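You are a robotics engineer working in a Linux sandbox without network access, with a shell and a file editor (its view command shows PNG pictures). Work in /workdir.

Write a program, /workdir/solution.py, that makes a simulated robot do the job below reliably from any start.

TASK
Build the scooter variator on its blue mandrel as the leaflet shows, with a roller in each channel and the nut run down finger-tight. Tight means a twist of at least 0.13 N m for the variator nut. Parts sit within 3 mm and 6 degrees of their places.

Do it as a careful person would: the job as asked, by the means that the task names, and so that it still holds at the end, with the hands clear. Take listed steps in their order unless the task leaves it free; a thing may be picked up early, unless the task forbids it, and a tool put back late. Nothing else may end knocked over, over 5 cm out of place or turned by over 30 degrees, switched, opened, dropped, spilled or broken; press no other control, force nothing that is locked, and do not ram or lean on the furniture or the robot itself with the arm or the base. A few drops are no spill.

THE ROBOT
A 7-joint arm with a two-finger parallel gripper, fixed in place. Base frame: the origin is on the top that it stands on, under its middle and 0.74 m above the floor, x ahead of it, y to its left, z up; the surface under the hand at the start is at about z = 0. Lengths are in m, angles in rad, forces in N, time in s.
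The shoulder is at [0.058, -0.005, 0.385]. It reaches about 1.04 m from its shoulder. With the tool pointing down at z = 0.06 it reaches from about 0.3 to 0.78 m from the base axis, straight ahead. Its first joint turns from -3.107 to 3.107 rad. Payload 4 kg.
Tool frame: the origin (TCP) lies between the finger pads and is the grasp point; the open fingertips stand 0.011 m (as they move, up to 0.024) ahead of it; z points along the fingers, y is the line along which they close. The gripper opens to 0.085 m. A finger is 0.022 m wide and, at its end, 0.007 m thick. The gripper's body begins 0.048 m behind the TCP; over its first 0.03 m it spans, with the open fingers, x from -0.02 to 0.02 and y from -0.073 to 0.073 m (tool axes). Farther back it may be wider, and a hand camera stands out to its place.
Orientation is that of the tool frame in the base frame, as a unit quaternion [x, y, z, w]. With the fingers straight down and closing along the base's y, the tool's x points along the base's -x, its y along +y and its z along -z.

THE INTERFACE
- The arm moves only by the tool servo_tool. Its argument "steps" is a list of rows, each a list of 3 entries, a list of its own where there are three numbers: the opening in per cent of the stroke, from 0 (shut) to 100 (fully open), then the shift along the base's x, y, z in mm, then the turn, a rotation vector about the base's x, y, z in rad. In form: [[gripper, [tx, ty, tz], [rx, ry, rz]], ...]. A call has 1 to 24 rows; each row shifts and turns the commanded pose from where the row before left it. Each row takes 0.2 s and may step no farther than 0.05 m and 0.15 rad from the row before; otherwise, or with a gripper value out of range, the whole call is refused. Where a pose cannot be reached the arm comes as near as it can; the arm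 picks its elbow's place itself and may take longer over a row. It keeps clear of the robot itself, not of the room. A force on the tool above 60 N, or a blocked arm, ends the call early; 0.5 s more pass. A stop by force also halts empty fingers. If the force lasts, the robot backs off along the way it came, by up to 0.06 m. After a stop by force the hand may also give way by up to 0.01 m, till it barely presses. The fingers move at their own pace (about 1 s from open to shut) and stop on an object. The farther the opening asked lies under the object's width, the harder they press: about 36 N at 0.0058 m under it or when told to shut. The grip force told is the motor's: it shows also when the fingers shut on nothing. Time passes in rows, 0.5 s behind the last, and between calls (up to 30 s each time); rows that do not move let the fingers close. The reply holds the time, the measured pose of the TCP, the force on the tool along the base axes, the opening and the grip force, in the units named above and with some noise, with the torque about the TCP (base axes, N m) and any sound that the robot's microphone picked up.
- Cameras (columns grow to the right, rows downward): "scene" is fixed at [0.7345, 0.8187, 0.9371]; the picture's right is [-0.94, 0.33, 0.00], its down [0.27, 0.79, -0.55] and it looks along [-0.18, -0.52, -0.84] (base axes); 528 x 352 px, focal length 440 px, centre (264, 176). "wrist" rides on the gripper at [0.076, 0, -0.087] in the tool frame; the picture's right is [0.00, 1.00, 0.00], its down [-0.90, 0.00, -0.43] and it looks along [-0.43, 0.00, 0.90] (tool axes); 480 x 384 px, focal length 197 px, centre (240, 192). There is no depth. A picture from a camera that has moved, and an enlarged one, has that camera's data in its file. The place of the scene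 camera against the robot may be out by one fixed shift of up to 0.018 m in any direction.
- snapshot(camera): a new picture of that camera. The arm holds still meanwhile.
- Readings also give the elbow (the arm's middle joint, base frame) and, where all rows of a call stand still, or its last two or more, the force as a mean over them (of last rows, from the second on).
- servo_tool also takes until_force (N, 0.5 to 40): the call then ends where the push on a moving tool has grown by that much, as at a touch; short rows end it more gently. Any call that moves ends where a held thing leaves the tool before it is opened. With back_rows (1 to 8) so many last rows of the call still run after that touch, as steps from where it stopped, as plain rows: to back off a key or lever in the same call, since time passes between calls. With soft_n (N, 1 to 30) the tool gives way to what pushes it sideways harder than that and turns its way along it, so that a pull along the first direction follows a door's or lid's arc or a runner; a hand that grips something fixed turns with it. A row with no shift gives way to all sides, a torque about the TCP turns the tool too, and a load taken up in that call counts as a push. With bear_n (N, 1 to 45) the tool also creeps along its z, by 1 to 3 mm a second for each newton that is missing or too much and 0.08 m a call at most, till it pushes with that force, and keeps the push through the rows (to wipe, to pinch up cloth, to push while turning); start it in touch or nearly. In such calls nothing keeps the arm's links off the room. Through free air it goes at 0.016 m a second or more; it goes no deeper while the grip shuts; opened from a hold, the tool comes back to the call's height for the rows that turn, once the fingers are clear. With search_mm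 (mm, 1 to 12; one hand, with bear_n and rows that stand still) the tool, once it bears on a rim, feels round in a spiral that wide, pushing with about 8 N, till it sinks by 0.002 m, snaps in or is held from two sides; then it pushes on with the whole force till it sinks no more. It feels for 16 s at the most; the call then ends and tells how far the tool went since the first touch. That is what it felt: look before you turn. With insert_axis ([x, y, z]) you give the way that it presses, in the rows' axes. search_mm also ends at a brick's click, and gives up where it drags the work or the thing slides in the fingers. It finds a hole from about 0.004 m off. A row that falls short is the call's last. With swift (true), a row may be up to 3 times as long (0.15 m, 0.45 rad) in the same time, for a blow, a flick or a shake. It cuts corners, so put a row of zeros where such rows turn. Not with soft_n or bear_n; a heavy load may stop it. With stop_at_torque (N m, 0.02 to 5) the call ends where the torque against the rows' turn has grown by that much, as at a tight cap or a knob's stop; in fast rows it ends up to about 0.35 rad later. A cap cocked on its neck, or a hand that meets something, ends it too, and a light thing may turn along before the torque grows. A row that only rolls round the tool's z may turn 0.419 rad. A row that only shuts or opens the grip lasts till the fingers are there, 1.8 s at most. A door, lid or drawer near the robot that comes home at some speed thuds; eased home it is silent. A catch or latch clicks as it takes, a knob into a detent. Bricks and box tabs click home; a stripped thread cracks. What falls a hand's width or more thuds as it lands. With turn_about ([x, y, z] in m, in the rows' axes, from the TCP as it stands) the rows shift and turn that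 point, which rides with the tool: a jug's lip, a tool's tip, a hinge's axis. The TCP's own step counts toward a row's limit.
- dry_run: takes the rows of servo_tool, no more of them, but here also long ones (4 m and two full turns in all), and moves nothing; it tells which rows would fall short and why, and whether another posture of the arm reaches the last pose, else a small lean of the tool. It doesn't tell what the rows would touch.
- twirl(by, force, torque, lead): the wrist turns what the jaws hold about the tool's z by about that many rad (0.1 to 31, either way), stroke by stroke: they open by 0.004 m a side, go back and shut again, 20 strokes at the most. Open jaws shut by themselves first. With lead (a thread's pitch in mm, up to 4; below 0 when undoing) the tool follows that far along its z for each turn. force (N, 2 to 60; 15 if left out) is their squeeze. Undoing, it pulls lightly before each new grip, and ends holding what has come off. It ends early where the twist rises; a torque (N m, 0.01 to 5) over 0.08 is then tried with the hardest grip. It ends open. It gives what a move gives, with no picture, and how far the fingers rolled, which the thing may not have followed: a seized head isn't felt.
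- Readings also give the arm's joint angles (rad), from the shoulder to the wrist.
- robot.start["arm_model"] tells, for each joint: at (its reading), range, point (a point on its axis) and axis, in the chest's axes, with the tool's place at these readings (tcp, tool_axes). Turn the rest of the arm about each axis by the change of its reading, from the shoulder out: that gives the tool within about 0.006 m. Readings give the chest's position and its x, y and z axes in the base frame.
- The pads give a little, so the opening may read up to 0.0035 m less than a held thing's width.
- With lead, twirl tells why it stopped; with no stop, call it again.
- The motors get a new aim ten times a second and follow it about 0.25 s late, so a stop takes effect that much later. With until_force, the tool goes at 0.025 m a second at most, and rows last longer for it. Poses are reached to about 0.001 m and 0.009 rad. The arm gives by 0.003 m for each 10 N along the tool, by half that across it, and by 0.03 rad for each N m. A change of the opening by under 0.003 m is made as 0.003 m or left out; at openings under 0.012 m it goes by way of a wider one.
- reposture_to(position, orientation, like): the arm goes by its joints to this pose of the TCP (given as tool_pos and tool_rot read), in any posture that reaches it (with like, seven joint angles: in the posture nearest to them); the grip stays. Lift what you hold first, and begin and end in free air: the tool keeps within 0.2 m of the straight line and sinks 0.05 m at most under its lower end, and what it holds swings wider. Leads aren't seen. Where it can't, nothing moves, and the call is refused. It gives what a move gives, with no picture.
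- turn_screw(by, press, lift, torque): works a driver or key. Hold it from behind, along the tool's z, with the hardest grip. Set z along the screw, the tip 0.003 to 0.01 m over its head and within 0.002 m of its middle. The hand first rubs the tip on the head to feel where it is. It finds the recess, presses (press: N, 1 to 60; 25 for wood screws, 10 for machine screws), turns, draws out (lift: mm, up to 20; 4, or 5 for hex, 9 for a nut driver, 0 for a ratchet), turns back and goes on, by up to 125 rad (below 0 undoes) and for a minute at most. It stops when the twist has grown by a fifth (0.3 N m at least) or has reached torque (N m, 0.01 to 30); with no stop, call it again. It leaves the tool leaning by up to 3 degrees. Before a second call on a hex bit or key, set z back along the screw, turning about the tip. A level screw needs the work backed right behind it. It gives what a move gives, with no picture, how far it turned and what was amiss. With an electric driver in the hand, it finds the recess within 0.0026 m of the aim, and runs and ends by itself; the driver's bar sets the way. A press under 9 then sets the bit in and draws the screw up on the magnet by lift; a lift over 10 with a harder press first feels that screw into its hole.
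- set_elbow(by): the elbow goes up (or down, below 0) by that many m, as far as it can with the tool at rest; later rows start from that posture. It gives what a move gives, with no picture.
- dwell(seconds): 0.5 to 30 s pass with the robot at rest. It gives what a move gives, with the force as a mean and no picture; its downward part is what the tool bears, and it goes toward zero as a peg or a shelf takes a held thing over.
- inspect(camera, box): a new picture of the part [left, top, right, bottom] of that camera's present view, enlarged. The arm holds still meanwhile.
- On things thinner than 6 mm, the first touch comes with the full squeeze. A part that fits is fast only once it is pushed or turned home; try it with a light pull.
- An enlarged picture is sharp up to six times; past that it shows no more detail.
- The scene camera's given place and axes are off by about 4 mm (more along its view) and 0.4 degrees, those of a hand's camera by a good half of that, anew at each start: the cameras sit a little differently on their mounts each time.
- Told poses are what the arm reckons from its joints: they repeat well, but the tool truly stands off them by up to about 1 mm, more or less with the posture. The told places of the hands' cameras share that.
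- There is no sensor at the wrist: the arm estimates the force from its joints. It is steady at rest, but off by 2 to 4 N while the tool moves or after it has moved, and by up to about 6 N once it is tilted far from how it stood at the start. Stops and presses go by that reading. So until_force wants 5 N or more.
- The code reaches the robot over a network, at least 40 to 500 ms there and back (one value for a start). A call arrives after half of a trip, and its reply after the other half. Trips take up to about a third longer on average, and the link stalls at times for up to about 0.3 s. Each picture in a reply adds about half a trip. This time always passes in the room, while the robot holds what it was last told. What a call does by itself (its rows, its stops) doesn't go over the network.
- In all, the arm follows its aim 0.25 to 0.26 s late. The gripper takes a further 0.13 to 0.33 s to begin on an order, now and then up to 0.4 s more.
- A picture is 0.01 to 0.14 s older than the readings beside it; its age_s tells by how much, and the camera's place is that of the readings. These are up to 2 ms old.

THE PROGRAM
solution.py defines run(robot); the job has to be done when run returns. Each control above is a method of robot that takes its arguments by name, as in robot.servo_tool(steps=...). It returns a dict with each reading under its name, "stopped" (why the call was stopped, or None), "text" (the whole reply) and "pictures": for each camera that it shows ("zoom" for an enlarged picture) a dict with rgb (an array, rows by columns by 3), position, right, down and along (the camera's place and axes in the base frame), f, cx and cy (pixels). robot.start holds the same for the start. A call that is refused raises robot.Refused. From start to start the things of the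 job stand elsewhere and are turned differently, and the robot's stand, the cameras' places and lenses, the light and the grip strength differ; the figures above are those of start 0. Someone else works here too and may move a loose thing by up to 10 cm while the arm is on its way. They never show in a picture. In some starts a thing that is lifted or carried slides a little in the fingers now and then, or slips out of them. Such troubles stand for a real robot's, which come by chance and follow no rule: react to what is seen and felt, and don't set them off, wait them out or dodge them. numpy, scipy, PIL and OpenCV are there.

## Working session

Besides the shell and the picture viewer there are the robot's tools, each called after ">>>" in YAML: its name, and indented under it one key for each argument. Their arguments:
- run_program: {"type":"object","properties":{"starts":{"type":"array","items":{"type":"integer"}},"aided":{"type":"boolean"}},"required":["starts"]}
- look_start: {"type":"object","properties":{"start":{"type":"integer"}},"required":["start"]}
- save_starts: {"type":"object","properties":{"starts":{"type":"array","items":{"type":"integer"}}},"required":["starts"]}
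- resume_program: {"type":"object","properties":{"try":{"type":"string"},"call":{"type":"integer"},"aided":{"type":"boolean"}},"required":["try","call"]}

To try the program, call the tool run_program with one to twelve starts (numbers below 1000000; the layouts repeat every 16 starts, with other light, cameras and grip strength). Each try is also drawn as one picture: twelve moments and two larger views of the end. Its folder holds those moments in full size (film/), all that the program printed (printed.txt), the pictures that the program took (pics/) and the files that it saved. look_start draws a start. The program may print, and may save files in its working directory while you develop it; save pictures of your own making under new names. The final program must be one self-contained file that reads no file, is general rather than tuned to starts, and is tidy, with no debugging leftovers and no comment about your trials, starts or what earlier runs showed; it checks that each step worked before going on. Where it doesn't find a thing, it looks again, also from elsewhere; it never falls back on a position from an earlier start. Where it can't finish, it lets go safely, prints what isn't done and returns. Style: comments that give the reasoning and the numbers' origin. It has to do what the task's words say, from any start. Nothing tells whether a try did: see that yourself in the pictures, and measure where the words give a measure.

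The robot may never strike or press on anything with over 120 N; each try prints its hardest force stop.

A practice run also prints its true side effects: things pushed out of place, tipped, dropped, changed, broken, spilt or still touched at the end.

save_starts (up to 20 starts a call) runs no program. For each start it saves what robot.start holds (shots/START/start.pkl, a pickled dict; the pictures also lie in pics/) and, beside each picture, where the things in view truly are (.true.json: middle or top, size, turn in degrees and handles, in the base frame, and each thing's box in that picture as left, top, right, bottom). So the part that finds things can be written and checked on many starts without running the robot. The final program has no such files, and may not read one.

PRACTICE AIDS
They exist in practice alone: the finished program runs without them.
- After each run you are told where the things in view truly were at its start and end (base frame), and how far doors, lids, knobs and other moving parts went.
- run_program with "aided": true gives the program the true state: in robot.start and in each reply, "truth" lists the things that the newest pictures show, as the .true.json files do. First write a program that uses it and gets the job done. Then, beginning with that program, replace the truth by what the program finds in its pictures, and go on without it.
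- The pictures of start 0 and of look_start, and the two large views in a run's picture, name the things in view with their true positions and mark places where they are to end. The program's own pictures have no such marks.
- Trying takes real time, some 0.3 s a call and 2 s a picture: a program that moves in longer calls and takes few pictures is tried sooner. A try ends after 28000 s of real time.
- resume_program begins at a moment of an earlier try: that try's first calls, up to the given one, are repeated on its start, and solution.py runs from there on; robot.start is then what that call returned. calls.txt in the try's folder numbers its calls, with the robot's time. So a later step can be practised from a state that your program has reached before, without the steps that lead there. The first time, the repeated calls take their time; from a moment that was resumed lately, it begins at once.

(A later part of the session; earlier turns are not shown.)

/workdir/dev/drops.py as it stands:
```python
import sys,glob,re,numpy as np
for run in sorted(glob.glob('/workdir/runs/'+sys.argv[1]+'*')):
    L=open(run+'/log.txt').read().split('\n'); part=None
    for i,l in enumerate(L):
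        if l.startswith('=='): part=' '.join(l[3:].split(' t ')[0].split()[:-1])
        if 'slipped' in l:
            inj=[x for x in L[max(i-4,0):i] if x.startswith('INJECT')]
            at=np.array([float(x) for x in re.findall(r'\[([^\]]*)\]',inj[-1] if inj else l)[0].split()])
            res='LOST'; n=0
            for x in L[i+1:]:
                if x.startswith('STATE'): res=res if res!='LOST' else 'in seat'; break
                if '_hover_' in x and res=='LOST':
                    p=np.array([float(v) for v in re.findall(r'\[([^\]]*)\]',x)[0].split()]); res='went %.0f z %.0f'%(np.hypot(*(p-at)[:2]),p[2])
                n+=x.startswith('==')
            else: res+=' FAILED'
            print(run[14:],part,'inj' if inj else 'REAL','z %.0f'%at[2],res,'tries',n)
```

>>> run_program:
  starts: [112,113,114,115,116,117,118,119,121,122,124,125]

```text
start 112: the program ran to its end; ended at 454 s after 425 calls; force stops 0; side effects: none; picture: runs/032_start112/film.png
truly, at the start (base frame, m): starter dog middle [0.549, 0.43, 0.005], turned 6.0 degrees; finned drive face middle [0.691, 0.47, 0.016], turned -67.0 degrees; copper shim middle [0.485, 0.352, 0.015], turned -113.0 degrees; long drive boss middle [0.618, 0.337, 0.018], turned -94.0 degrees; sliding face middle [0.899, 0.315, 0.021], turned 23.0 degrees; roller weight middle [0.617, 0.098, 0.01], turned -27.0 degrees; roller weight middle [0.72, 0.305, 0.01], turned 83.0 degrees; roller weight middle [0.764, 0.339, 0.01], turned 96.0 degrees; roller weight middle [0.624, 0.019, 0.01], turned -147.0 degrees; roller weight middle [0.745, 0.23, 0.01], turned -134.0 degrees; roller weight middle [0.513, -0.123, 0.01], turned 90.0 degrees; ramp plate middle [0.511, 0.063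, 0.009], turned 105.0 degrees; slide guide middle [0.382, 0.269, 0.008], turned 77.0 degrees; slide guide middle [0.682, 0.138, 0.008], turned -115.0 degrees; slide guide middle [0.421, 0.365, 0.008], turned -161.0 degrees; spacer collar middle [0.482, -0.086, 0.006], turned -89.0 degrees
truly, at the end (base frame, m): starter dog middle [0.592, 0.203, 0.017], turned 108.0 degrees; finned drive face middle [0.691, 0.47, 0.016], turned -67.0 degrees; copper shim middle [0.485, 0.352, 0.015], turned -113.0 degrees; long drive boss middle [0.618, 0.337, 0.018], turned -94.0 degrees; sliding face middle [0.899, 0.315, 0.021], turned 23.0 degrees; roller weight middle [0.617, 0.098, 0.01], turned -27.0 degrees; roller weight middle [0.72, 0.305, 0.01], turned 83.0 degrees; roller weight middle [0.764, 0.339, 0.01], turned 96.0 degrees; roller weight middle [0.624, 0.019, 0.01], turned -147.0 degrees; roller weight middle [0.745, 0.23, 0.01], turned -134.0 degrees; roller weight middle [0.513, -0.123, 0.01], turned 90.0 degrees; ramp plate middle [0.511, 0.063, 0.009], turned 105.0 degrees; slide guide middle [0.382, 0.269, 0.008], turned 77.0 degrees; slide guide middle [0.682, 0.138, 0.008], turned -115.0 degrees; slide guide middle [0.421, 0.365, 0.008], turned -161.0 degrees; spacer collar middle [0.482, -0.086, 0.006], turned -89.0 degrees
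starter dog: it slipped out
Not finished, as no starter dog was found. Still to do: fit the starter dog, fit the finned drive face, fit the copper shim, fit the drive boss, fit the sliding face, fit the roller, fit the roller, fit the roller, fit the roller, fit the roller, fit the roller, fit the ramp plate, fit the slide guide, fit the slide guide, fit the slide guide, fit the spacer collar, fit the washer, fit the nut, run the nut down.

start 113: the program ran to its end; ended at 517 s after 442 calls; force stops 0; side effects: none; picture: runs/032_start113/film.png
truly, at the start (base frame, m): starter dog middle [0.52, 0.28, 0.005], turned -23.0 degrees; finned drive face middle [0.619, 0.505, 0.016], turned -105.0 degrees; copper shim middle [0.456, 0.199, 0.015], turned -154.0 degrees; long drive boss middle [0.689, 0.303, 0.018], turned 172.0 degrees; sliding face middle [0.808, 0.336, 0.021], turned -133.0 degrees; roller weight middle [0.635, -0.004, 0.01], turned 52.0 degrees; roller weight middle [0.553, -0.144, 0.01], turned -134.0 degrees; roller weight middle [0.607, 0.328, 0.01], turned -145.0 degrees; roller weight middle [0.446, 0.061, 0.01], turned -168.0 degrees; roller weight middle [0.686, 0.155, 0.01], turned 18.0 degrees; roller weight middle [0.72, 0.027, 0.01], turned 61.0 degrees; ramp plate middle [0.554, 0.08, 0.009], turned 142.0 degrees; slide guide middle [0.458, 0.319, 0.008], turned -92.0 degrees; slide guide middle [0.349, 0.133, 0.008], turned -169.0 degrees; slide guide middle [0.544, -0.052, 0.008], turned -152.0 degrees; spacer collar middle [0.333, 0.069, 0.006], turned 176.0 degrees
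truly, at the end (base frame, m): starter dog middle [0.596, 0.236, 0.015], turned -29.0 degrees; finned drive face middle [0.619, 0.505, 0.016], turned -105.0 degrees; copper shim middle [0.456, 0.199, 0.015], turned -154.0 degrees; long drive boss middle [0.689, 0.303, 0.018], turned 172.0 degrees; sliding face middle [0.808, 0.336, 0.021], turned -133.0 degrees; roller weight middle [0.635, -0.004, 0.01], turned 52.0 degrees; roller weight middle [0.553, -0.144, 0.01], turned -134.0 degrees; roller weight middle [0.607, 0.328, 0.01], turned -145.0 degrees; roller weight middle [0.446, 0.061, 0.01], turned -168.0 degrees; roller weight middle [0.549, 0.381, 0.01], turned 31.0 degrees; roller weight middle [0.72, 0.027, 0.01], turned 61.0 degrees; ramp plate middle [0.554, 0.08, 0.009], turned 142.0 degrees; slide guide middle [0.458, 0.319, 0.008], turned -92.0 degrees; slide guide middle [0.349, 0.133, 0.008], turned -169.0 degrees; slide guide middle [0.544, -0.052, 0.008], turned -152.0 degrees; spacer collar middle [0.333, 0.069, 0.006], turned 176.0 degrees
starter dog: it slipped out
Not finished, as no starter dog was found. Still to do: fit the starter dog, fit the finned drive face, fit the copper shim, fit the drive boss, fit the sliding face, fit the roller, fit the roller, fit the roller, fit the roller, fit the roller, fit the roller, fit the ramp plate, fit the slide guide, fit the slide guide, fit the slide guide, fit the spacer collar, fit the washer, fit the nut, run the nut down.

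start 114: the program ran to its end; ended at 1406 s after 656 calls; force stops 0; side effects: none; picture: runs/032_start114/film.png
truly, at the start (base frame, m): starter dog middle [0.115, 0.531, 0.005], turned -157.0 degrees; finned drive face middle [0.09, 0.732, 0.016], turned -105.0 degrees; copper shim middle [0.205, 0.445, 0.015], turned -90.0 degrees; long drive boss middle [0.28, 0.66, 0.018], turned -4.0 degrees; sliding face middle [0.425, 0.771, 0.021], turned 13.0 degrees; roller weight middle [0.314, 0.276, 0.01], turned 125.0 degrees; roller weight middle [0.204, 0.624, 0.01], turned -10.0 degrees; roller weight middle [0.211, 0.72, 0.01], turned 56.0 degrees; roller weight middle [0.37, 0.623, 0.01], turned -128.0 degrees; roller weight middle [0.169, 0.254, 0.01], turned -112.0 degrees; roller weight middle [0.374, 0.494, 0.01], turned 117.0 degrees; ramp plate middle [0.299, 0.411, 0.009], turned 90.0 degrees; slide guide middle [0.216, 0.499, 0.008], turned -179.0 degrees; slide guide middle [0.417, 0.283, 0.008], turned 103.0 degrees; slide guide middle [0.376, 0.297, 0.008], turned 153.0 degrees; spacer collar middle [0.091, 0.426, 0.006], turned -58.0 degrees
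truly, at the end (base frame, m): starter dog middle [0.295, 0.55, 0.029], turned 180.0 degrees; finned drive face middle [0.229, 0.716, 0.016], turned 63.0 degrees; copper shim middle [0.205, 0.445, 0.015], turned -90.0 degrees; long drive boss middle [0.293, 0.668, 0.018], turned -17.0 degrees; sliding face middle [0.425, 0.771, 0.021], turned 13.0 degrees; roller weight middle [0.202, 0.624, 0.01], turned -10.0 degrees; roller weight middle [0.37, 0.623, 0.01], turned -128.0 degrees; roller weight middle [0.169, 0.254, 0.01], turned -112.0 degrees; ramp plate middle [0.299, 0.411, 0.009], turned 90.0 degrees; slide guide middle [0.216, 0.499, 0.008], turned -179.0 degrees; slide guide middle [0.417, 0.283, 0.008], turned 103.0 degrees; slide guide middle [0.376, 0.297, 0.008], turned 153.0 degrees; spacer collar middle [0.091, 0.426, 0.006], turned -58.0 degrees; steel washer middle [0.205, 0.385, 0.015], turned -90.0 degrees; variator nut middle [0.48, 0.265, 0.007], turned 25.0 degrees; roller holder middle [0.435, 0.555, 0.004], turned -90.0 degrees
finned drive face: it slipped out
finned drive face: it isn't where it was
finned drive face: it isn't where it was
finned drive face: it isn't where it was
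finned drive face: it isn't where it was
finned drive face: it isn't where it was
finned drive face: it isn't where it was
finned drive face: it isn't where it was
finned drive face: it isn't where it was
finned drive face: it isn't where it was
Not finished, as the finned drive face couldn't be built in. Still to do: fit the finned drive face, fit the copper shim, fit the drive boss, fit the sliding face, fit the roller, fit the roller, fit the roller, fit the roller, fit the roller, fit the roller, fit the ramp plate, fit the slide guide, fit the slide guide, fit the slide guide, fit the spacer collar, fit the washer, fit the nut, run the nut down.

start 115: the program ran to its end; ended at 3666 s after 1653 calls; force stops 0; side effects: none; picture: runs/032_start115/film.png
truly, at the start (base frame, m): starter dog middle [0.382, 0.25, 0.005], turned -105.0 degrees; finned drive face middle [0.655, 0.483, 0.016], turned -158.0 degrees; copper shim middle [0.499, 0.18, 0.015], turned -133.0 degrees; long drive boss middle [0.69, 0.314, 0.018], turned 119.0 degrees; sliding face middle [0.862, 0.308, 0.021], turned -124.0 degrees; roller weight middle [0.55, 0.246, 0.01], turned -59.0 degrees; roller weight middle [0.619, 0.363, 0.01], turned 110.0 degrees; roller weight middle [0.729, 0.206, 0.01], turned 56.0 degrees; roller weight middle [0.445, -0.075, 0.01], turned -4.0 degrees; roller weight middle [0.55, -0.11, 0.01], turned 43.0 degrees; roller weight middle [0.665, 0.147, 0.01], turned 140.0 degrees; ramp plate middle [0.532, 0.035, 0.009], turned -70.0 degrees; slide guide middle [0.6, 0.261, 0.008], turned -32.0 degrees; slide guide middle [0.54, -0.159, 0.008], turned 150.0 degrees; slide guide middle [0.36, 0.111, 0.008], turned -46.0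 degrees; spacer collar middle [0.506, 0.398, 0.006], turned 154.0 degrees
truly, at the end (base frame, m): finned drive face middle [0.633, 0.215, 0.05], turned 159.0 degrees; sliding face middle [0.634, 0.216, 0.088], turned -135.0 degrees; ramp plate middle [0.633, 0.216, 0.107], turned -15.0 degrees; slide guide middle [0.464, 0.242, 0.007], turned 31.0 degrees; slide guide middle [0.54, -0.159, 0.008], turned 150.0 degrees; slide guide middle [0.36, 0.111, 0.008], turned -46.0 degrees; spacer collar middle [0.506, 0.398, 0.006], turned 154.0 degrees; steel washer middle [0.456, 0.134, 0.015], turned -133.0 degrees; variator nut middle [0.536, 0.295, 0.007], turned -149.0 degrees; shim rest middle [0.476, 0.156, 0.007], turned -133.0 degrees; roller holder middle [0.735, 0.12, 0.004], turned -135.0 degrees
finned drive face: it slipped out
roller: it slipped out
roller: there is no room for the fingers
ramp plate: it slipped out
slide guide: the fingers met something
slide guide: the fingers met something
slide guide: it doesn't come to lie right
slide guide: it doesn't come to lie right
slide guide: it doesn't come to lie right
slide guide: it doesn't come to lie right
slide guide: it doesn't come to lie right
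slide guide: it doesn't come to lie right
slide guide: it doesn't come to lie right
slide guide: it doesn't come to lie right
Not finished, as the slide guide couldn't be built in. Still to do: fit the slide guide, fit the slide guide, fit the slide guide, fit the spacer collar, fit the washer, fit the nut, run the nut down.

start 116: the program ran to its end; ended at 2458 s after 1098 calls; force stops 0; side effects: none; picture: runs/032_start116/film.png
truly, at the start (base frame, m): starter dog middle [0.195, 0.645, 0.005], turned 29.0 degrees; finned drive face middle [0.16, 0.768, 0.016], turned 5.0 degrees; copper shim middle [0.203, 0.468, 0.015], turned -103.0 degrees; long drive boss middle [0.338, 0.706, 0.018], turned 136.0 degrees; sliding face middle [0.401, 0.81, 0.021], turned -75.0 degrees; roller weight middle [0.351, 0.647, 0.01], turned -90.0 degrees; roller weight middle [0.477, 0.533, 0.01], turned -38.0 degrees; roller weight middle [0.381, 0.581, 0.01], turned 33.0 degrees; roller weight middle [0.205, 0.586, 0.01], turned -120.0 degrees; roller weight middle [0.472, 0.588, 0.008], turned -98.0 degrees; roller weight middle [0.282, 0.288, 0.01], turned 153.0 degrees; ramp plate middle [0.325, 0.445, 0.009], turned -125.0 degrees; slide guide middle [0.427, 0.292, 0.008], turned 103.0 degrees; slide guide middle [0.364, 0.311, 0.008], turned -65.0 degrees; slide guide middle [0.233, 0.291, 0.008], turned 31.0 degrees; spacer collar middle [0.13, 0.431, 0.006], turned -179.0 degrees
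truly, at the end (base frame, m): finned drive face middle [0.295, 0.6, 0.05], turned -15.0 degrees; sliding face middle [0.294, 0.601, 0.088], turned 31.0 degrees; ramp plate middle [0.295, 0.6, 0.106], turned -89.0 degrees; slide guide middle [0.272, 0.559, 0.102], turned -118.0 degrees; slide guide middle [0.342, 0.602, 0.102], turned 2.0 degrees; slide guide middle [0.27, 0.641, 0.102], turned 122.0 degrees; spacer collar middle [0.295, 0.6, 0.121], turned 151.0 degrees; steel washer middle [0.294, 0.6, 0.128], turned -120.0 degrees; variator nut middle [0.295, 0.6, 0.136], turned 62.0 degrees; shim rest middle [0.196, 0.439, 0.007], turned -103.0 degrees; roller holder middle [0.435, 0.605, 0.004], turned -90.0 degrees; variator leaflet middle [0.614, 0.535, 0.133], turned -90.0 degrees
sliding face: the arm fell short of its aim
roller: it slipped out
roller: it slipped out
slide guide: it slipped out
slide guide: it slipped out
The variator is built and its nut is tight.

start 117: the program ran to its end; ended at 2288 s after 933 calls; force stops 0; side effects: none; picture: runs/032_start117/film.png
truly, at the start (base frame, m): starter dog middle [0.717, 0.278, 0.005], turned 146.0 degrees; finned drive face middle [0.647, 0.521, 0.016], turned 29.0 degrees; copper shim middle [0.456, 0.205, 0.015], turned -132.0 degrees; long drive boss middle [0.53, 0.367, 0.018], turned -154.0 degrees; sliding face middle [0.878, 0.291, 0.021], turned 161.0 degrees; roller weight middle [0.67, 0.141, 0.01], turned 136.0 degrees; roller weight middle [0.852, 0.169, 0.01], turned 163.0 degrees; roller weight middle [0.716, 0.18, 0.01], turned 46.0 degrees; roller weight middle [0.738, 0.041, 0.01], turned 142.0 degrees; roller weight middle [0.528, 0.246, 0.01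], turned -178.0 degrees; roller weight middle [0.665, 0.317, 0.01], turned -80.0 degrees; ramp plate middle [0.536, 0.086, 0.009], turned -162.0 degrees; slide guide middle [0.466, 0.284, 0.008], turned 117.0 degrees; slide guide middle [0.349, 0.1, 0.008], turned -43.0 degrees; slide guide middle [0.486, -0.063, 0.008], turned -160.0 degrees; spacer collar middle [0.364, 0.216, 0.006], turned -16.0 degrees
truly, at the end (base frame, m): finned drive face middle [0.633, 0.215, 0.05], turned -4.0 degrees; sliding face middle [0.633, 0.215, 0.088], turned -134.0 degrees; ramp plate middle [0.633, 0.216, 0.106], turned -134.0 degrees; slide guide middle [0.644, 0.261, 0.102], turned 76.0 degrees; slide guide middle [0.587, 0.202, 0.102], turned -166.0 degrees; slide guide middle [0.666, 0.183, 0.102], turned -44.0 degrees; spacer collar middle [0.633, 0.215, 0.121], turned -33.0 degrees; steel washer middle [0.633, 0.216, 0.128], turned -154.0 degrees; variator nut middle [0.633, 0.216, 0.136], turned -105.0 degrees; shim rest middle [0.436, 0.183, 0.007], turned -132.0 degrees; roller holder middle [0.735, 0.12, 0.004], turned -135.0 degrees
finned drive face: it slipped out
sliding face: it isn't where it was
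sliding face: it slipped out
roller: it slipped out
spacer collar: it slipped out
nut: it slipped out
The variator is built and its nut is tight.

start 118: the program ran to its end; ended at 1838 s after 795 calls; force stops 0; side effects: none; picture: runs/032_start118/film.png
truly, at the start (base frame, m): starter dog middle [0.44, 0.304, 0.005], turned 135.0 degrees; finned drive face middle [0.571, 0.369, 0.016], turned -43.0 degrees; copper shim middle [0.329, 0.124, 0.015], turned -139.0 degrees; long drive boss middle [0.326, 0.222, 0.018], turned 108.0 degrees; sliding face middle [0.722, 0.215, 0.021], turned 50.0 degrees; roller weight middle [0.456, -0.113, 0.01], turned 68.0 degrees; roller weight middle [0.438, 0.209, 0.01], turned -145.0 degrees; roller weight middle [0.406, 0.177, 0.01], turned -149.0 degrees; roller weight middle [0.518, 0.254, 0.01], turned 86.0 degrees; roller weight middle [0.405, 0.255, 0.01], turned -69.0 degrees; roller weight middle [0.603, 0.19, 0.01], turned 154.0 degrees; ramp plate middle [0.392, 0.013, 0.009], turned -116.0 degrees; slide guide middle [0.25, 0.272, 0.008], turned 8.0 degrees; slide guide middle [0.26, -0.018, 0.008], turned 17.0 degrees; slide guide middle [0.49, -0.076, 0.008], turned -43.0 degrees; spacer collar middle [0.176, 0.051, 0.006], turned 88.0 degrees
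truly, at the end (base frame, m): finned drive face middle [0.491, 0.145, 0.05], turned -43.0 degrees; sliding face middle [0.491, 0.145, 0.088], turned 104.0 degrees; ramp plate middle [0.492, 0.145, 0.106], turned -136.0 degrees; slide guide middle [0.505, 0.189, 0.102], turned 74.0 degrees; slide guide middle [0.524, 0.111, 0.102], turned -46.0 degrees; slide guide middle [0.446, 0.134, 0.102], turned -166.0 degrees; spacer collar middle [0.492, 0.145, 0.121], turned 76.0 degrees; steel washer middle [0.492, 0.145, 0.128], turned -151.0 degrees; variator nut middle [0.491, 0.145, 0.136], turned -102.0 degrees; shim rest middle [0.306, 0.105, 0.007], turned -139.0 degrees; roller holder middle [0.594, 0.049, 0.004], turned -135.0 degrees; variator leaflet middle [0.685, -0.104, 0.133], turned -135.0 degrees
starter dog: it slipped out
spacer collar: it slipped out
The variator is built and its nut is tight.

start 119: the program ran to its end; ended at 1651 s after 1066 calls; force stops 0; side effects: none; picture: runs/032_start119/film.png
truly, at the start (base frame, m): starter dog middle [0.323, 0.614, 0.005], turned 94.0 degrees; finned drive face middle [0.064, 0.722, 0.016], turned 31.0 degrees; copper shim middle [0.105, 0.419, 0.015], turned -67.0 degrees; long drive boss middle [0.223, 0.358, 0.018], turned 47.0 degrees; sliding face middle [0.286, 0.736, 0.021], turned 155.0 degrees; roller weight middle [0.406, 0.709, 0.01], turned -92.0 degrees; roller weight middle [0.316, 0.547, 0.01], turned 17.0 degrees; roller weight middle [0.381, 0.411, 0.017], turned 120.0 degrees; roller weight middle [0.372, 0.22, 0.01], turned 161.0 degrees; roller weight middle [0.285, 0.389, 0.01], turned 66.0 degrees; roller weight middle [0.431, 0.483, 0.01], turned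 32.0 degrees; ramp plate middle [0.09, 0.541, 0.009], turned -35.0 degrees; slide guide middle [0.302, 0.473, 0.008], turned -134.0 degrees; slide guide middle [0.364, 0.329, 0.008], turned -140.0 degrees; slide guide middle [0.435, 0.443, 0.008], turned -7.0 degrees; spacer collar middle [0.289, 0.264, 0.006], turned 14.0 degrees
truly, at the end (base frame, m): finned drive face middle [0.245, 0.5, 0.05], turned 17.0 degrees; long drive boss middle [0.245, 0.5, 0.085], turned 58.0 degrees; sliding face middle [0.245, 0.5, 0.088], turned 150.0 degrees; roller weight middle [0.246, 0.528, 0.088], turned -90.0 degrees; roller weight middle [0.269, 0.513, 0.088], turned 30.0 degrees; roller weight middle [0.245, 0.473, 0.088], turned 90.0 degrees; roller weight middle [0.222, 0.487, 0.088], turned -150.0 degrees; roller weight middle [0.308, 0.275, 0.008], turned 11.0 degrees; roller weight middle [0.269, 0.486, 0.088], turned -30.0 degrees; ramp plate middle [0.09, 0.541, 0.009], turned -35.0 degrees; slide guide middle [0.031, 0.44, 0.008], turned -86.0 degrees; slide guide middle [0.364, 0.329, 0.008], turned -140.0 degrees; slide guide middle [0.435, 0.443, 0.008], turned -7.0 degrees; spacer collar middle [0.289, 0.263, 0.006], turned 14.0 degrees; steel washer middle [0.128, 0.363, 0.015], turned -67.0 degrees; variator nut middle [0.492, 0.271, 0.007], turned -23.0 degrees
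starter dog: it isn't where it was
starter dog: it slipped out
finned drive face: it slipped out
roller: it slipped out
roller: it slipped out
Not finished, as no roller was found. Still to do: fit the roller, fit the ramp plate, fit the slide guide, fit the slide guide, fit the slide guide, fit the spacer collar, fit the washer, fit the nut, run the nut down.

start 121: the program ran to its end; ended at 1367 s after 689 calls; force stops 0; side effects: none; picture: runs/032_start121/film.png
truly, at the start (base frame, m): starter dog middle [0.633, 0.453, 0.005], turned 58.0 degrees; finned drive face middle [0.763, 0.407, 0.016], turned 61.0 degrees; copper shim middle [0.478, 0.187, 0.015], turned -136.0 degrees; long drive boss middle [0.749, 0.21, 0.018], turned 152.0 degrees; sliding face middle [0.872, 0.283, 0.021], turned 109.0 degrees; roller weight middle [0.681, 0.052, 0.017], turned 152.0 degrees; roller weight middle [0.521, 0.39, 0.01], turned -2.0 degrees; roller weight middle [0.568, 0.306, 0.01], turned 167.0 degrees; roller weight middle [0.612, 0.344, 0.01], turned 89.0 degrees; roller weight middle [0.617, 0.009, 0.01], turned 165.0 degrees; roller weight middle [0.393, 0.042, 0.01], turned -132.0 degrees; ramp plate middle [0.53, 0.074, 0.009], turned 119.0 degrees; slide guide middle [0.519, 0.318, 0.008], turned 79.0 degrees; slide guide middle [0.753, 0.056, 0.008], turned -89.0 degrees; slide guide middle [0.403, 0.328, 0.008], turned -169.0 degrees; spacer collar middle [0.636, 0.112, 0.006], turned 113.0 degrees
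truly, at the end (base frame, m): finned drive face middle [0.633, 0.216, 0.05], turned 161.0 degrees; copper shim middle [0.717, 0.248, 0.001], turned -157.0 degrees; long drive boss middle [0.462, 0.241, 0.018], turned -142.0 degrees; sliding face middle [0.872, 0.283, 0.021], turned 109.0 degrees; roller weight middle [0.681, 0.052, 0.017], turned 152.0 degrees; roller weight middle [0.521, 0.39, 0.01], turned -2.0 degrees; roller weight middle [0.568, 0.306, 0.01], turned 167.0 degrees; roller weight middle [0.612, 0.344, 0.01], turned 89.0 degrees; roller weight middle [0.617, 0.009, 0.01], turned 165.0 degrees; roller weight middle [0.393, 0.042, 0.01], turned -132.0 degrees; ramp plate middle [0.53, 0.074, 0.009], turned 119.0 degrees; slide guide middle [0.519, 0.318, 0.008], turned 79.0 degrees; slide guide middle [0.753, 0.056, 0.008], turned -89.0 degrees; slide guide middle [0.403, 0.328, 0.008], turned -169.0 degrees; spacer collar middle [0.636, 0.112, 0.006], turned 113.0 degrees; steel washer middle [0.435, 0.145, 0.015], turned -136.0 degrees
finned drive face: it won't go into its place
copper shim: it slipped out
copper shim: there is no room for the fingers
copper shim: there is no room for the fingers
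copper shim: there is no room for the fingers
copper shim: there is no room for the fingers
copper shim: there is no room for the fingers
copper shim: there is no room for the fingers
copper shim: there is no room for the fingers
copper shim: there is no room for the fingers
copper shim: there is no room for the fingers
Not finished, as the copper shim couldn't be built in. Still to do: fit the copper shim, fit the drive boss, fit the sliding face, fit the roller, fit the roller, fit the roller, fit the roller, fit the roller, fit the roller, fit the ramp plate, fit the slide guide, fit the slide guide, fit the slide guide, fit the spacer collar, fit the washer, fit the nut, run the nut down.

start 122: the program ran to its end; ended at 2896 s after 1088 calls; force stops 0; side effects: none; picture: runs/032_start122/film.png
truly, at the start (base frame, m): starter dog middle [0.527, 0.372, 0.005], turned 33.0 degrees; finned drive face middle [0.657, 0.319, 0.016], turned -139.0 degrees; copper shim middle [0.376, 0.179, 0.015], turned -144.0 degrees; long drive boss middle [0.711, 0.417, 0.018], turned 135.0 degrees; sliding face middle [0.785, 0.247, 0.021], turned -130.0 degrees; roller weight middle [0.601, 0.118, 0.01], turned -88.0 degrees; roller weight middle [0.513, 0.304, 0.01], turned -137.0 degrees; roller weight middle [0.432, 0.236, 0.01], turned 50.0 degrees; roller weight middle [0.412, 0.286, 0.01], turned -76.0 degrees; roller weight middle [0.649, 0.188, 0.01], turned -152.0 degrees; roller weight middle [0.328, -0.098, 0.01], turned -113.0 degrees; ramp plate middle [0.46, 0.08, 0.009], turned -162.0 degrees; slide guide middle [0.329, 0.024, 0.008], turned 74.0 degrees; slide guide middle [0.289, -0.062, 0.008], turned -88.0 degrees; slide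 guide middle [0.428, -0.092, 0.008], turned 71.0 degrees; spacer collar middle [0.564, 0.27, 0.006], turned 12.0 degrees
truly, at the end (base frame, m): sliding face middle [0.527, 0.18, 0.088], turned -136.0 degrees; ramp plate middle [0.527, 0.18, 0.106], turned -136.0 degrees; slide guide middle [0.481, 0.169, 0.102], turned -165.0 degrees; slide guide middle [0.56, 0.146, 0.102], turned -46.0 degrees; slide guide middle [0.54, 0.225, 0.102], turned 73.0 degrees; spacer collar middle [0.527, 0.18, 0.121], turned -9.0 degrees; steel washer middle [0.527, 0.181, 0.128], turned -142.0 degrees; variator nut middle [0.527, 0.18, 0.136], turned -103.0 degrees; shim rest middle [0.351, 0.161, 0.007], turned -144.0 degrees; roller holder middle [0.629, 0.085, 0.004], turned -135.0 degrees
starter dog: it slipped out
finned drive face: it isn't where it was
roller: it slipped out
roller: the fingers didn't close on it
roller: the fingers met something
slide guide: it slipped out
slide guide: it slipped out
slide guide: it slipped out
The variator is built and its nut is tight.

start 124: the program ran to its end; ended at 2190 s after 910 calls; force stops 0; side effects: none; picture: runs/032_start124/film.png
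truly, at the start (base frame, m): starter dog middle [0.095, 0.624, 0.005], turned 75.0 degrees; finned drive face middle [0.233, 0.798, 0.016], turned -92.0 degrees; copper shim middle [0.198, 0.409, 0.015], turned -84.0 degrees; long drive boss middle [0.116, 0.707, 0.018], turned 158.0 degrees; sliding face middle [0.408, 0.774, 0.021], turned -112.0 degrees; roller weight middle [0.457, 0.402, 0.01], turned 52.0 degrees; roller weight middle [0.177, 0.601, 0.01], turned -18.0 degrees; roller weight middle [0.445, 0.479, 0.015], turned -2.0 degrees; roller weight middle [0.359, 0.599, 0.01], turned -142.0 degrees; roller weight middle [0.247, 0.222, 0.01], turned -138.0 degrees; roller weight middle [0.198, 0.558, 0.01], turned 24.0 degrees; ramp plate middle [0.325, 0.395, 0.009], turned -125.0 degrees; slide guide middle [0.117, 0.346, 0.008], turned 145.0 degrees; slide guide middle [0.107, 0.409, 0.008], turned -146.0 degrees; slide guide middle [0.378, 0.247, 0.008], turned -54.0 degrees; spacer collar middle [0.308, 0.277, 0.006], turned -163.0 degrees
truly, at the end (base frame, m): finned drive face middle [0.295, 0.55, 0.05], turned -109.0 degrees; sliding face middle [0.296, 0.55, 0.088], turned -90.0 degrees; ramp plate middle [0.295, 0.55, 0.106], turned -91.0 degrees; slide guide middle [0.343, 0.55, 0.102], turned -1.0 degrees; slide guide middle [0.272, 0.591, 0.102], turned 119.0 degrees; slide guide middle [0.271, 0.51, 0.102], turned -121.0 degrees; spacer collar middle [0.295, 0.55, 0.121], turned -131.0 degrees; steel washer middle [0.295, 0.55, 0.128], turned -109.0 degrees; variator nut middle [0.295, 0.55, 0.136], turned 3.0 degrees; shim rest middle [0.201, 0.379, 0.007], turned -84.0 degrees; roller holder middle [0.435, 0.555, 0.004], turned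 -90.0 degrees; variator leaflet middle [0.626, 0.491, 0.133], turned -90.0 degrees
finned drive face: it slipped out
slide guide: it slipped out
The variator is built and its nut is tight.

start 125: the program ran to its end; ended at 2335 s after 1082 calls; force stops 0; side effects: none; picture: runs/032_start125/film.png
truly, at the start (base frame, m): starter dog middle [0.114, 0.582, 0.005], turned -98.0 degrees; finned drive face middle [0.155, 0.821, 0.016], turned -65.0 degrees; copper shim middle [0.16, 0.474, 0.015], turned -98.0 degrees; long drive boss middle [0.272, 0.699, 0.018], turned 33.0 degrees; sliding face middle [0.366, 0.817, 0.021], turned -78.0 degrees; roller weight middle [0.381, 0.716, 0.01], turned 112.0 degrees; roller weight middle [0.468, 0.632, 0.01], turned 143.0 degrees; roller weight middle [0.355, 0.61, 0.01], turned -36.0 degrees; roller weight middle [0.373, 0.258, 0.01], turned -154.0 degrees; roller weight middle [0.454, 0.338, 0.01], turned -27.0 degrees; roller weight middle [0.399, 0.607, 0.01], turned -38.0 degrees; ramp plate middle [0.315, 0.446, 0.009], turned -156.0 degrees; slide guide middle [0.478, 0.281, 0.008], turned 139.0 degrees; slide guide middle [0.273, 0.295, 0.008], turned 74.0 degrees; slide guide middle [0.314, 0.333, 0.008], turned 160.0 degrees; spacer collar middle [0.396, 0.318, 0.006], turned -56.0 degrees
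truly, at the end (base frame, m): finned drive face middle [0.295, 0.6, 0.05], turned 167.0 degrees; sliding face middle [0.295, 0.601, 0.088], turned -89.0 degrees; ramp plate middle [0.295, 0.6, 0.106], turned -89.0 degrees; slide guide middle [0.272, 0.56, 0.102], turned -119.0 degrees; slide guide middle [0.271, 0.641, 0.102], turned 121.0 degrees; slide guide middle [0.342, 0.601, 0.102], turned 1.0 degrees; spacer collar middle [0.295, 0.6, 0.121], turned -32.0 degrees; steel washer middle [0.295, 0.601, 0.128], turned -114.0 degrees; variator nut middle [0.295, 0.6, 0.136], turned -57.0 degrees; shim rest middle [0.156, 0.444, 0.007], turned -98.0 degrees; roller holder middle [0.432, 0.601, 0.004], turned -90.0 degrees; variator leaflet middle [0.599, 0.536, 0.133], turned -92.0 degrees
finned drive face: it slipped out
copper shim: it won't go into its place
copper shim: it slipped out
nut: it slipped out
The variator is built and its nut is tight.
```

```bash
cd /workdir; python dev/drops.py 032; grep -v "^  go" runs/032_start114/log.txt | awk '/^STATE 1/{p=1} p' | head -24 | cut -c1-150; echo; grep -v "^  go" runs/032_start115/log.txt | awk '/^STATE 12/{p=1} p' | head -44 | cut -c1-150
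```

```text
032_start112 starter dog inj z 182 LOST FAILED tries 1
032_start113 starter dog inj z 182 LOST FAILED tries 1
032_start114 finned drive face inj z 145 went 92 z 29 FAILED tries 9
032_start115 finned drive face inj z 118 went 39 z 15 tries 1
032_start115 roller inj z 92 went 99 z 8 tries 1
032_start115 ramp plate inj z 121 went 1 z 8 tries 1
032_start116 roller inj z 127 went 49 z 8 tries 1
032_start116 roller inj z 150 went 12 z 14 tries 1
032_start116 slide guide inj z 94 went 0 z 8 tries 1
032_start116 slide guide inj z 94 went 2 z 8 tries 1
032_start117 finned drive face inj z 108 went 10 z 16 tries 1
032_start117 sliding face inj z 128 went 13 z 21 tries 1
032_start117 roller inj z 149 went 0 z 11 tries 1
032_start117 spacer collar inj z 88 went 7 z 6 tries 1
032_start117 nut REAL z 74 went 3 z 7 FAILED tries 1
032_start118 starter dog inj z 182 went 11 z 6 tries 1
032_start118 spacer collar inj z 90 went 7 z 6 tries 1
032_start119 starter dog inj z 181 went 69 z 6 tries 1
032_start119 finned drive face REAL z 108 went 24 z 17 tries 1
032_start119 roller inj z 150 went 246 z 11 tries 1
032_start119 roller REAL z 98 went 82 z 11 tries 1
032_start121 copper shim REAL z 122 went 112 z 18 FAILED tries 9
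032_start122 starter dog inj z 182 went 25 z 6 tries 1
032_start122 roller inj z 151 went 16 z 11 tries 2
032_start122 slide guide inj z 96 went 2 z 8 tries 2
032_start122 slide guide REAL z 95 went 99 z 8 tries 1
032_start122 slide guide inj z 95 went 24 z 7 tries 1
032_start124 finned drive face inj z 105 went 3 z 16 tries 1
032_start124 slide guide inj z 162 went 262 z 9 tries 1
032_start125 finned drive face inj z 125 went 6 z 36 tries 1
032_start125 copper shim inj z 181 went 58 z 2 tries 1
032_start125 nut inj z 90 went 4 z 7 FAILED tries 1
STATE 1 call 138
== finned drive face 0 t 179
  d018_find_finned 0.99 at [89.6 732.9 15.0] 0.904 [('sliding face', 0.36)]
  grip cost 0.228 yaw/tilt 2.6 5 open 0.0422 turn None r 0.731
  d019_hover_finned 0.989 at [89.5 732.5 15.2] [-0.08 -0.34 0.19]
  lower  miss [0.16 -0.05 -0.38] [1.5, 0.4, 1.4]
  closed 28.8 for 30.2 23.9
INJECT drop at [205.6 626.9 145.3]
SETBACK it slipped out at [205.6 627.4 145.7]
  d020_check_finned 0.0646 at [294.3 549.3 51.6] [0.24 0.24 0.24]
  d021_check_finned 0.145 at [295.4 549.4 63.1] [0.23 0.23 0.23]
  d022_check_finned 0.147 at [293.7 550.5 66.2] [0.22 0.22 0.22]
== finned drive face 1 t 262
  d023_locate_finned 0.387 at [312.2 526.3 67.6] False None
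  d024_locate_finned 0.387 at [312.2 526.3 67.6] False None
  d025_find_finned 0.188 at [195.5 614.6 33.5] -0.317 [('sliding face', 0.14)]
  d026_find_finned 0.657 at [226.7 711.2 28.4] 0.35 [('sliding face', 0.33)]
  d027_find_finned 0.796 at [427.3 774.4 13.4] 0.619 [('sliding face', 0.95)]
  d028_find_finned 0.465 at [259.3 37.2 21.7] 0.113 [('sliding face', 0.21)]
  REFUSED [1.7 -0.10 -0.07 1.9 -0.01 1.4 0.65] [2.0 0.16 0.0 1.7 -0.13 1.2 0.69]
  REFUSED [1.5 0.42 -0.02 1.4 -0.29 1.0 0.78] [1.8 0.42 0.0 1.4 -0.30 1.0 0.78]
  d029_locate_finned 0.257 at [303.3 607.0 143.0] False None
  d030_locate_finned 0.257 at [303.3 607.0 143.0] False None
  d031_find_finned 0.169 at [199.6 634.1 27.1] -0.345 [('sliding face', 0.1)]

STATE 12 call 729
== slide guide 0 t 1306
  d103_find_slide 0.889 at [516.3 216.8 6.9] 0.36 []
  grip cost 0.00615 yaw/tilt 25.8 45 open 0.03 turn -1.57 r 0.488
  d104_hover_slide 0.928 at [515.8 216.3 6.7] [-0.50 -0.48 -0.18]
  lower stopped in row 6: the force on the tool changed by as much a miss [0.51 0.67 6.9] [0.4, -0.8, -0.6]
SETBACK the fingers met something at [504.1 202.5 32.9]
== slide guide 1 t 1386
  d105_find_slide 0.9 at [516.4 216.8 6.9] 0.37 []
  grip cost 3.01 yaw/tilt 25.7 45 open 0.03 turn -1.57 r 0.488
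  d106_hover_slide 0.936 at [515.7 216.5 6.8] [-0.73 -0.31 -0.05]
  lower stopped in row 6: the force on the tool changed by as much a miss [0.65 0.45 4.6] [0.1, 1.2, -0.1]
SETBACK the fingers met something at [504.2 202.4 30.7]
== slide guide 2 t 1438
  d107_find_slide 0.888 at [516.4 216.9 6.9] 0.36 []
  grip cost 4.25 yaw/tilt 25 10 open 0.03 turn 0 r 0.502
  d108_hover_slide 0.864 at [515.8 216.5 6.9] [-0.60 -0.43 -0.03]
  lower  miss [-0.01 -0.54 0.38] [-0.2, -1.2, -1.7]
  closed 18.1 for 18 25.5
  aside [0.46 0.24 0.03] 10
  lower  miss [0.43 -0.03 1.9] [-0.8, 0.5, 2.2]
  d109_find_slide 0.907 at [463.8 242.4 6.9] 0.377 []
  grip cost 4.1 yaw/tilt 0.33 0 open 0.03 turn 0 r 0.471
  d110_hover_slide 0.867 at [463.3 242.0 6.9] [-0.48 -0.49 -0.03]
  lower  miss [0.15 0.05 0.02] [-1.2, 0.1, -0.8]
  closed 18.1 for 18 25.2
  aside [0.46 0.24 0.03] 0
  lower  miss [0.70 0.05 1.6] [-2.2, 0.0, 4.1]
  d111_find_slide 0.952 at [463.7 242.3 6.9] 0.409 []
  grip cost 4.1 yaw/tilt 0.162 0 open 0.03 turn 0 r 0.471
  d112_hover_slide 0.859 at [463.2 242.0 6.7] [-0.42 -0.30 -0.16]
  lower  miss [0.66 0.08 0.37] [0.3, 0.0, -0.3]
  closed 18.1 for 18 24.9
  aside [0.46 0.24 0.02] 0
  lower  miss [0.69 0.19 1.5] [-1.1, -0.7, 3.0]
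  d113_find_slide 0.931 at [463.9 242.3 6.9] 0.413 []
  grip cost 4.1 yaw/tilt 0.101 0 open 0.03 turn 0 r 0.471
  d114_hover_slide 0.858 at [463.4 241.8 6.7] [-0.49 -0.43 -0.20]
  lower  miss [0.65 0.47 0.37] [0.0, 0.0, -0.5]
  closed 18.1 for 18 24.7
  aside [0.46 0.24 0.02] 0
  lower  miss [0.62 0.01 1.5] [-0.2, -0.4, 3.3]
  d115_find_slide 0.942 at [464.3 242.7 7.0] 0.402 []
  grip cost 4.1 yaw/tilt -0.144 0 open 0.03 turn 0 r 0.472
```

```bash
cd /workdir && wc -l src/*.py && cat build.sh
```

```text
   112 src/10_head.py
   194 src/20_arm.py
   204 src/30_parts.py
   302 src/40_vision.py
   247 src/50_bench.py
   140 src/60_grips.py
   534 src/70_job.py
   416 src/80_job.py
  2149 total
#!/bin/sh
# ./build.sh        -> development build (with logs)
# ./build.sh final  -> the tidy final program
cd /workdir
if [ "$1" = final ]; then cat src/*.py | grep -v '# dbg$' | sed 's/#: //' > solution.py
else cat src/*.py dev/hooks.py $1 > solution.py; fi
python -m py_compile solution.py && wc -l solution.py
```

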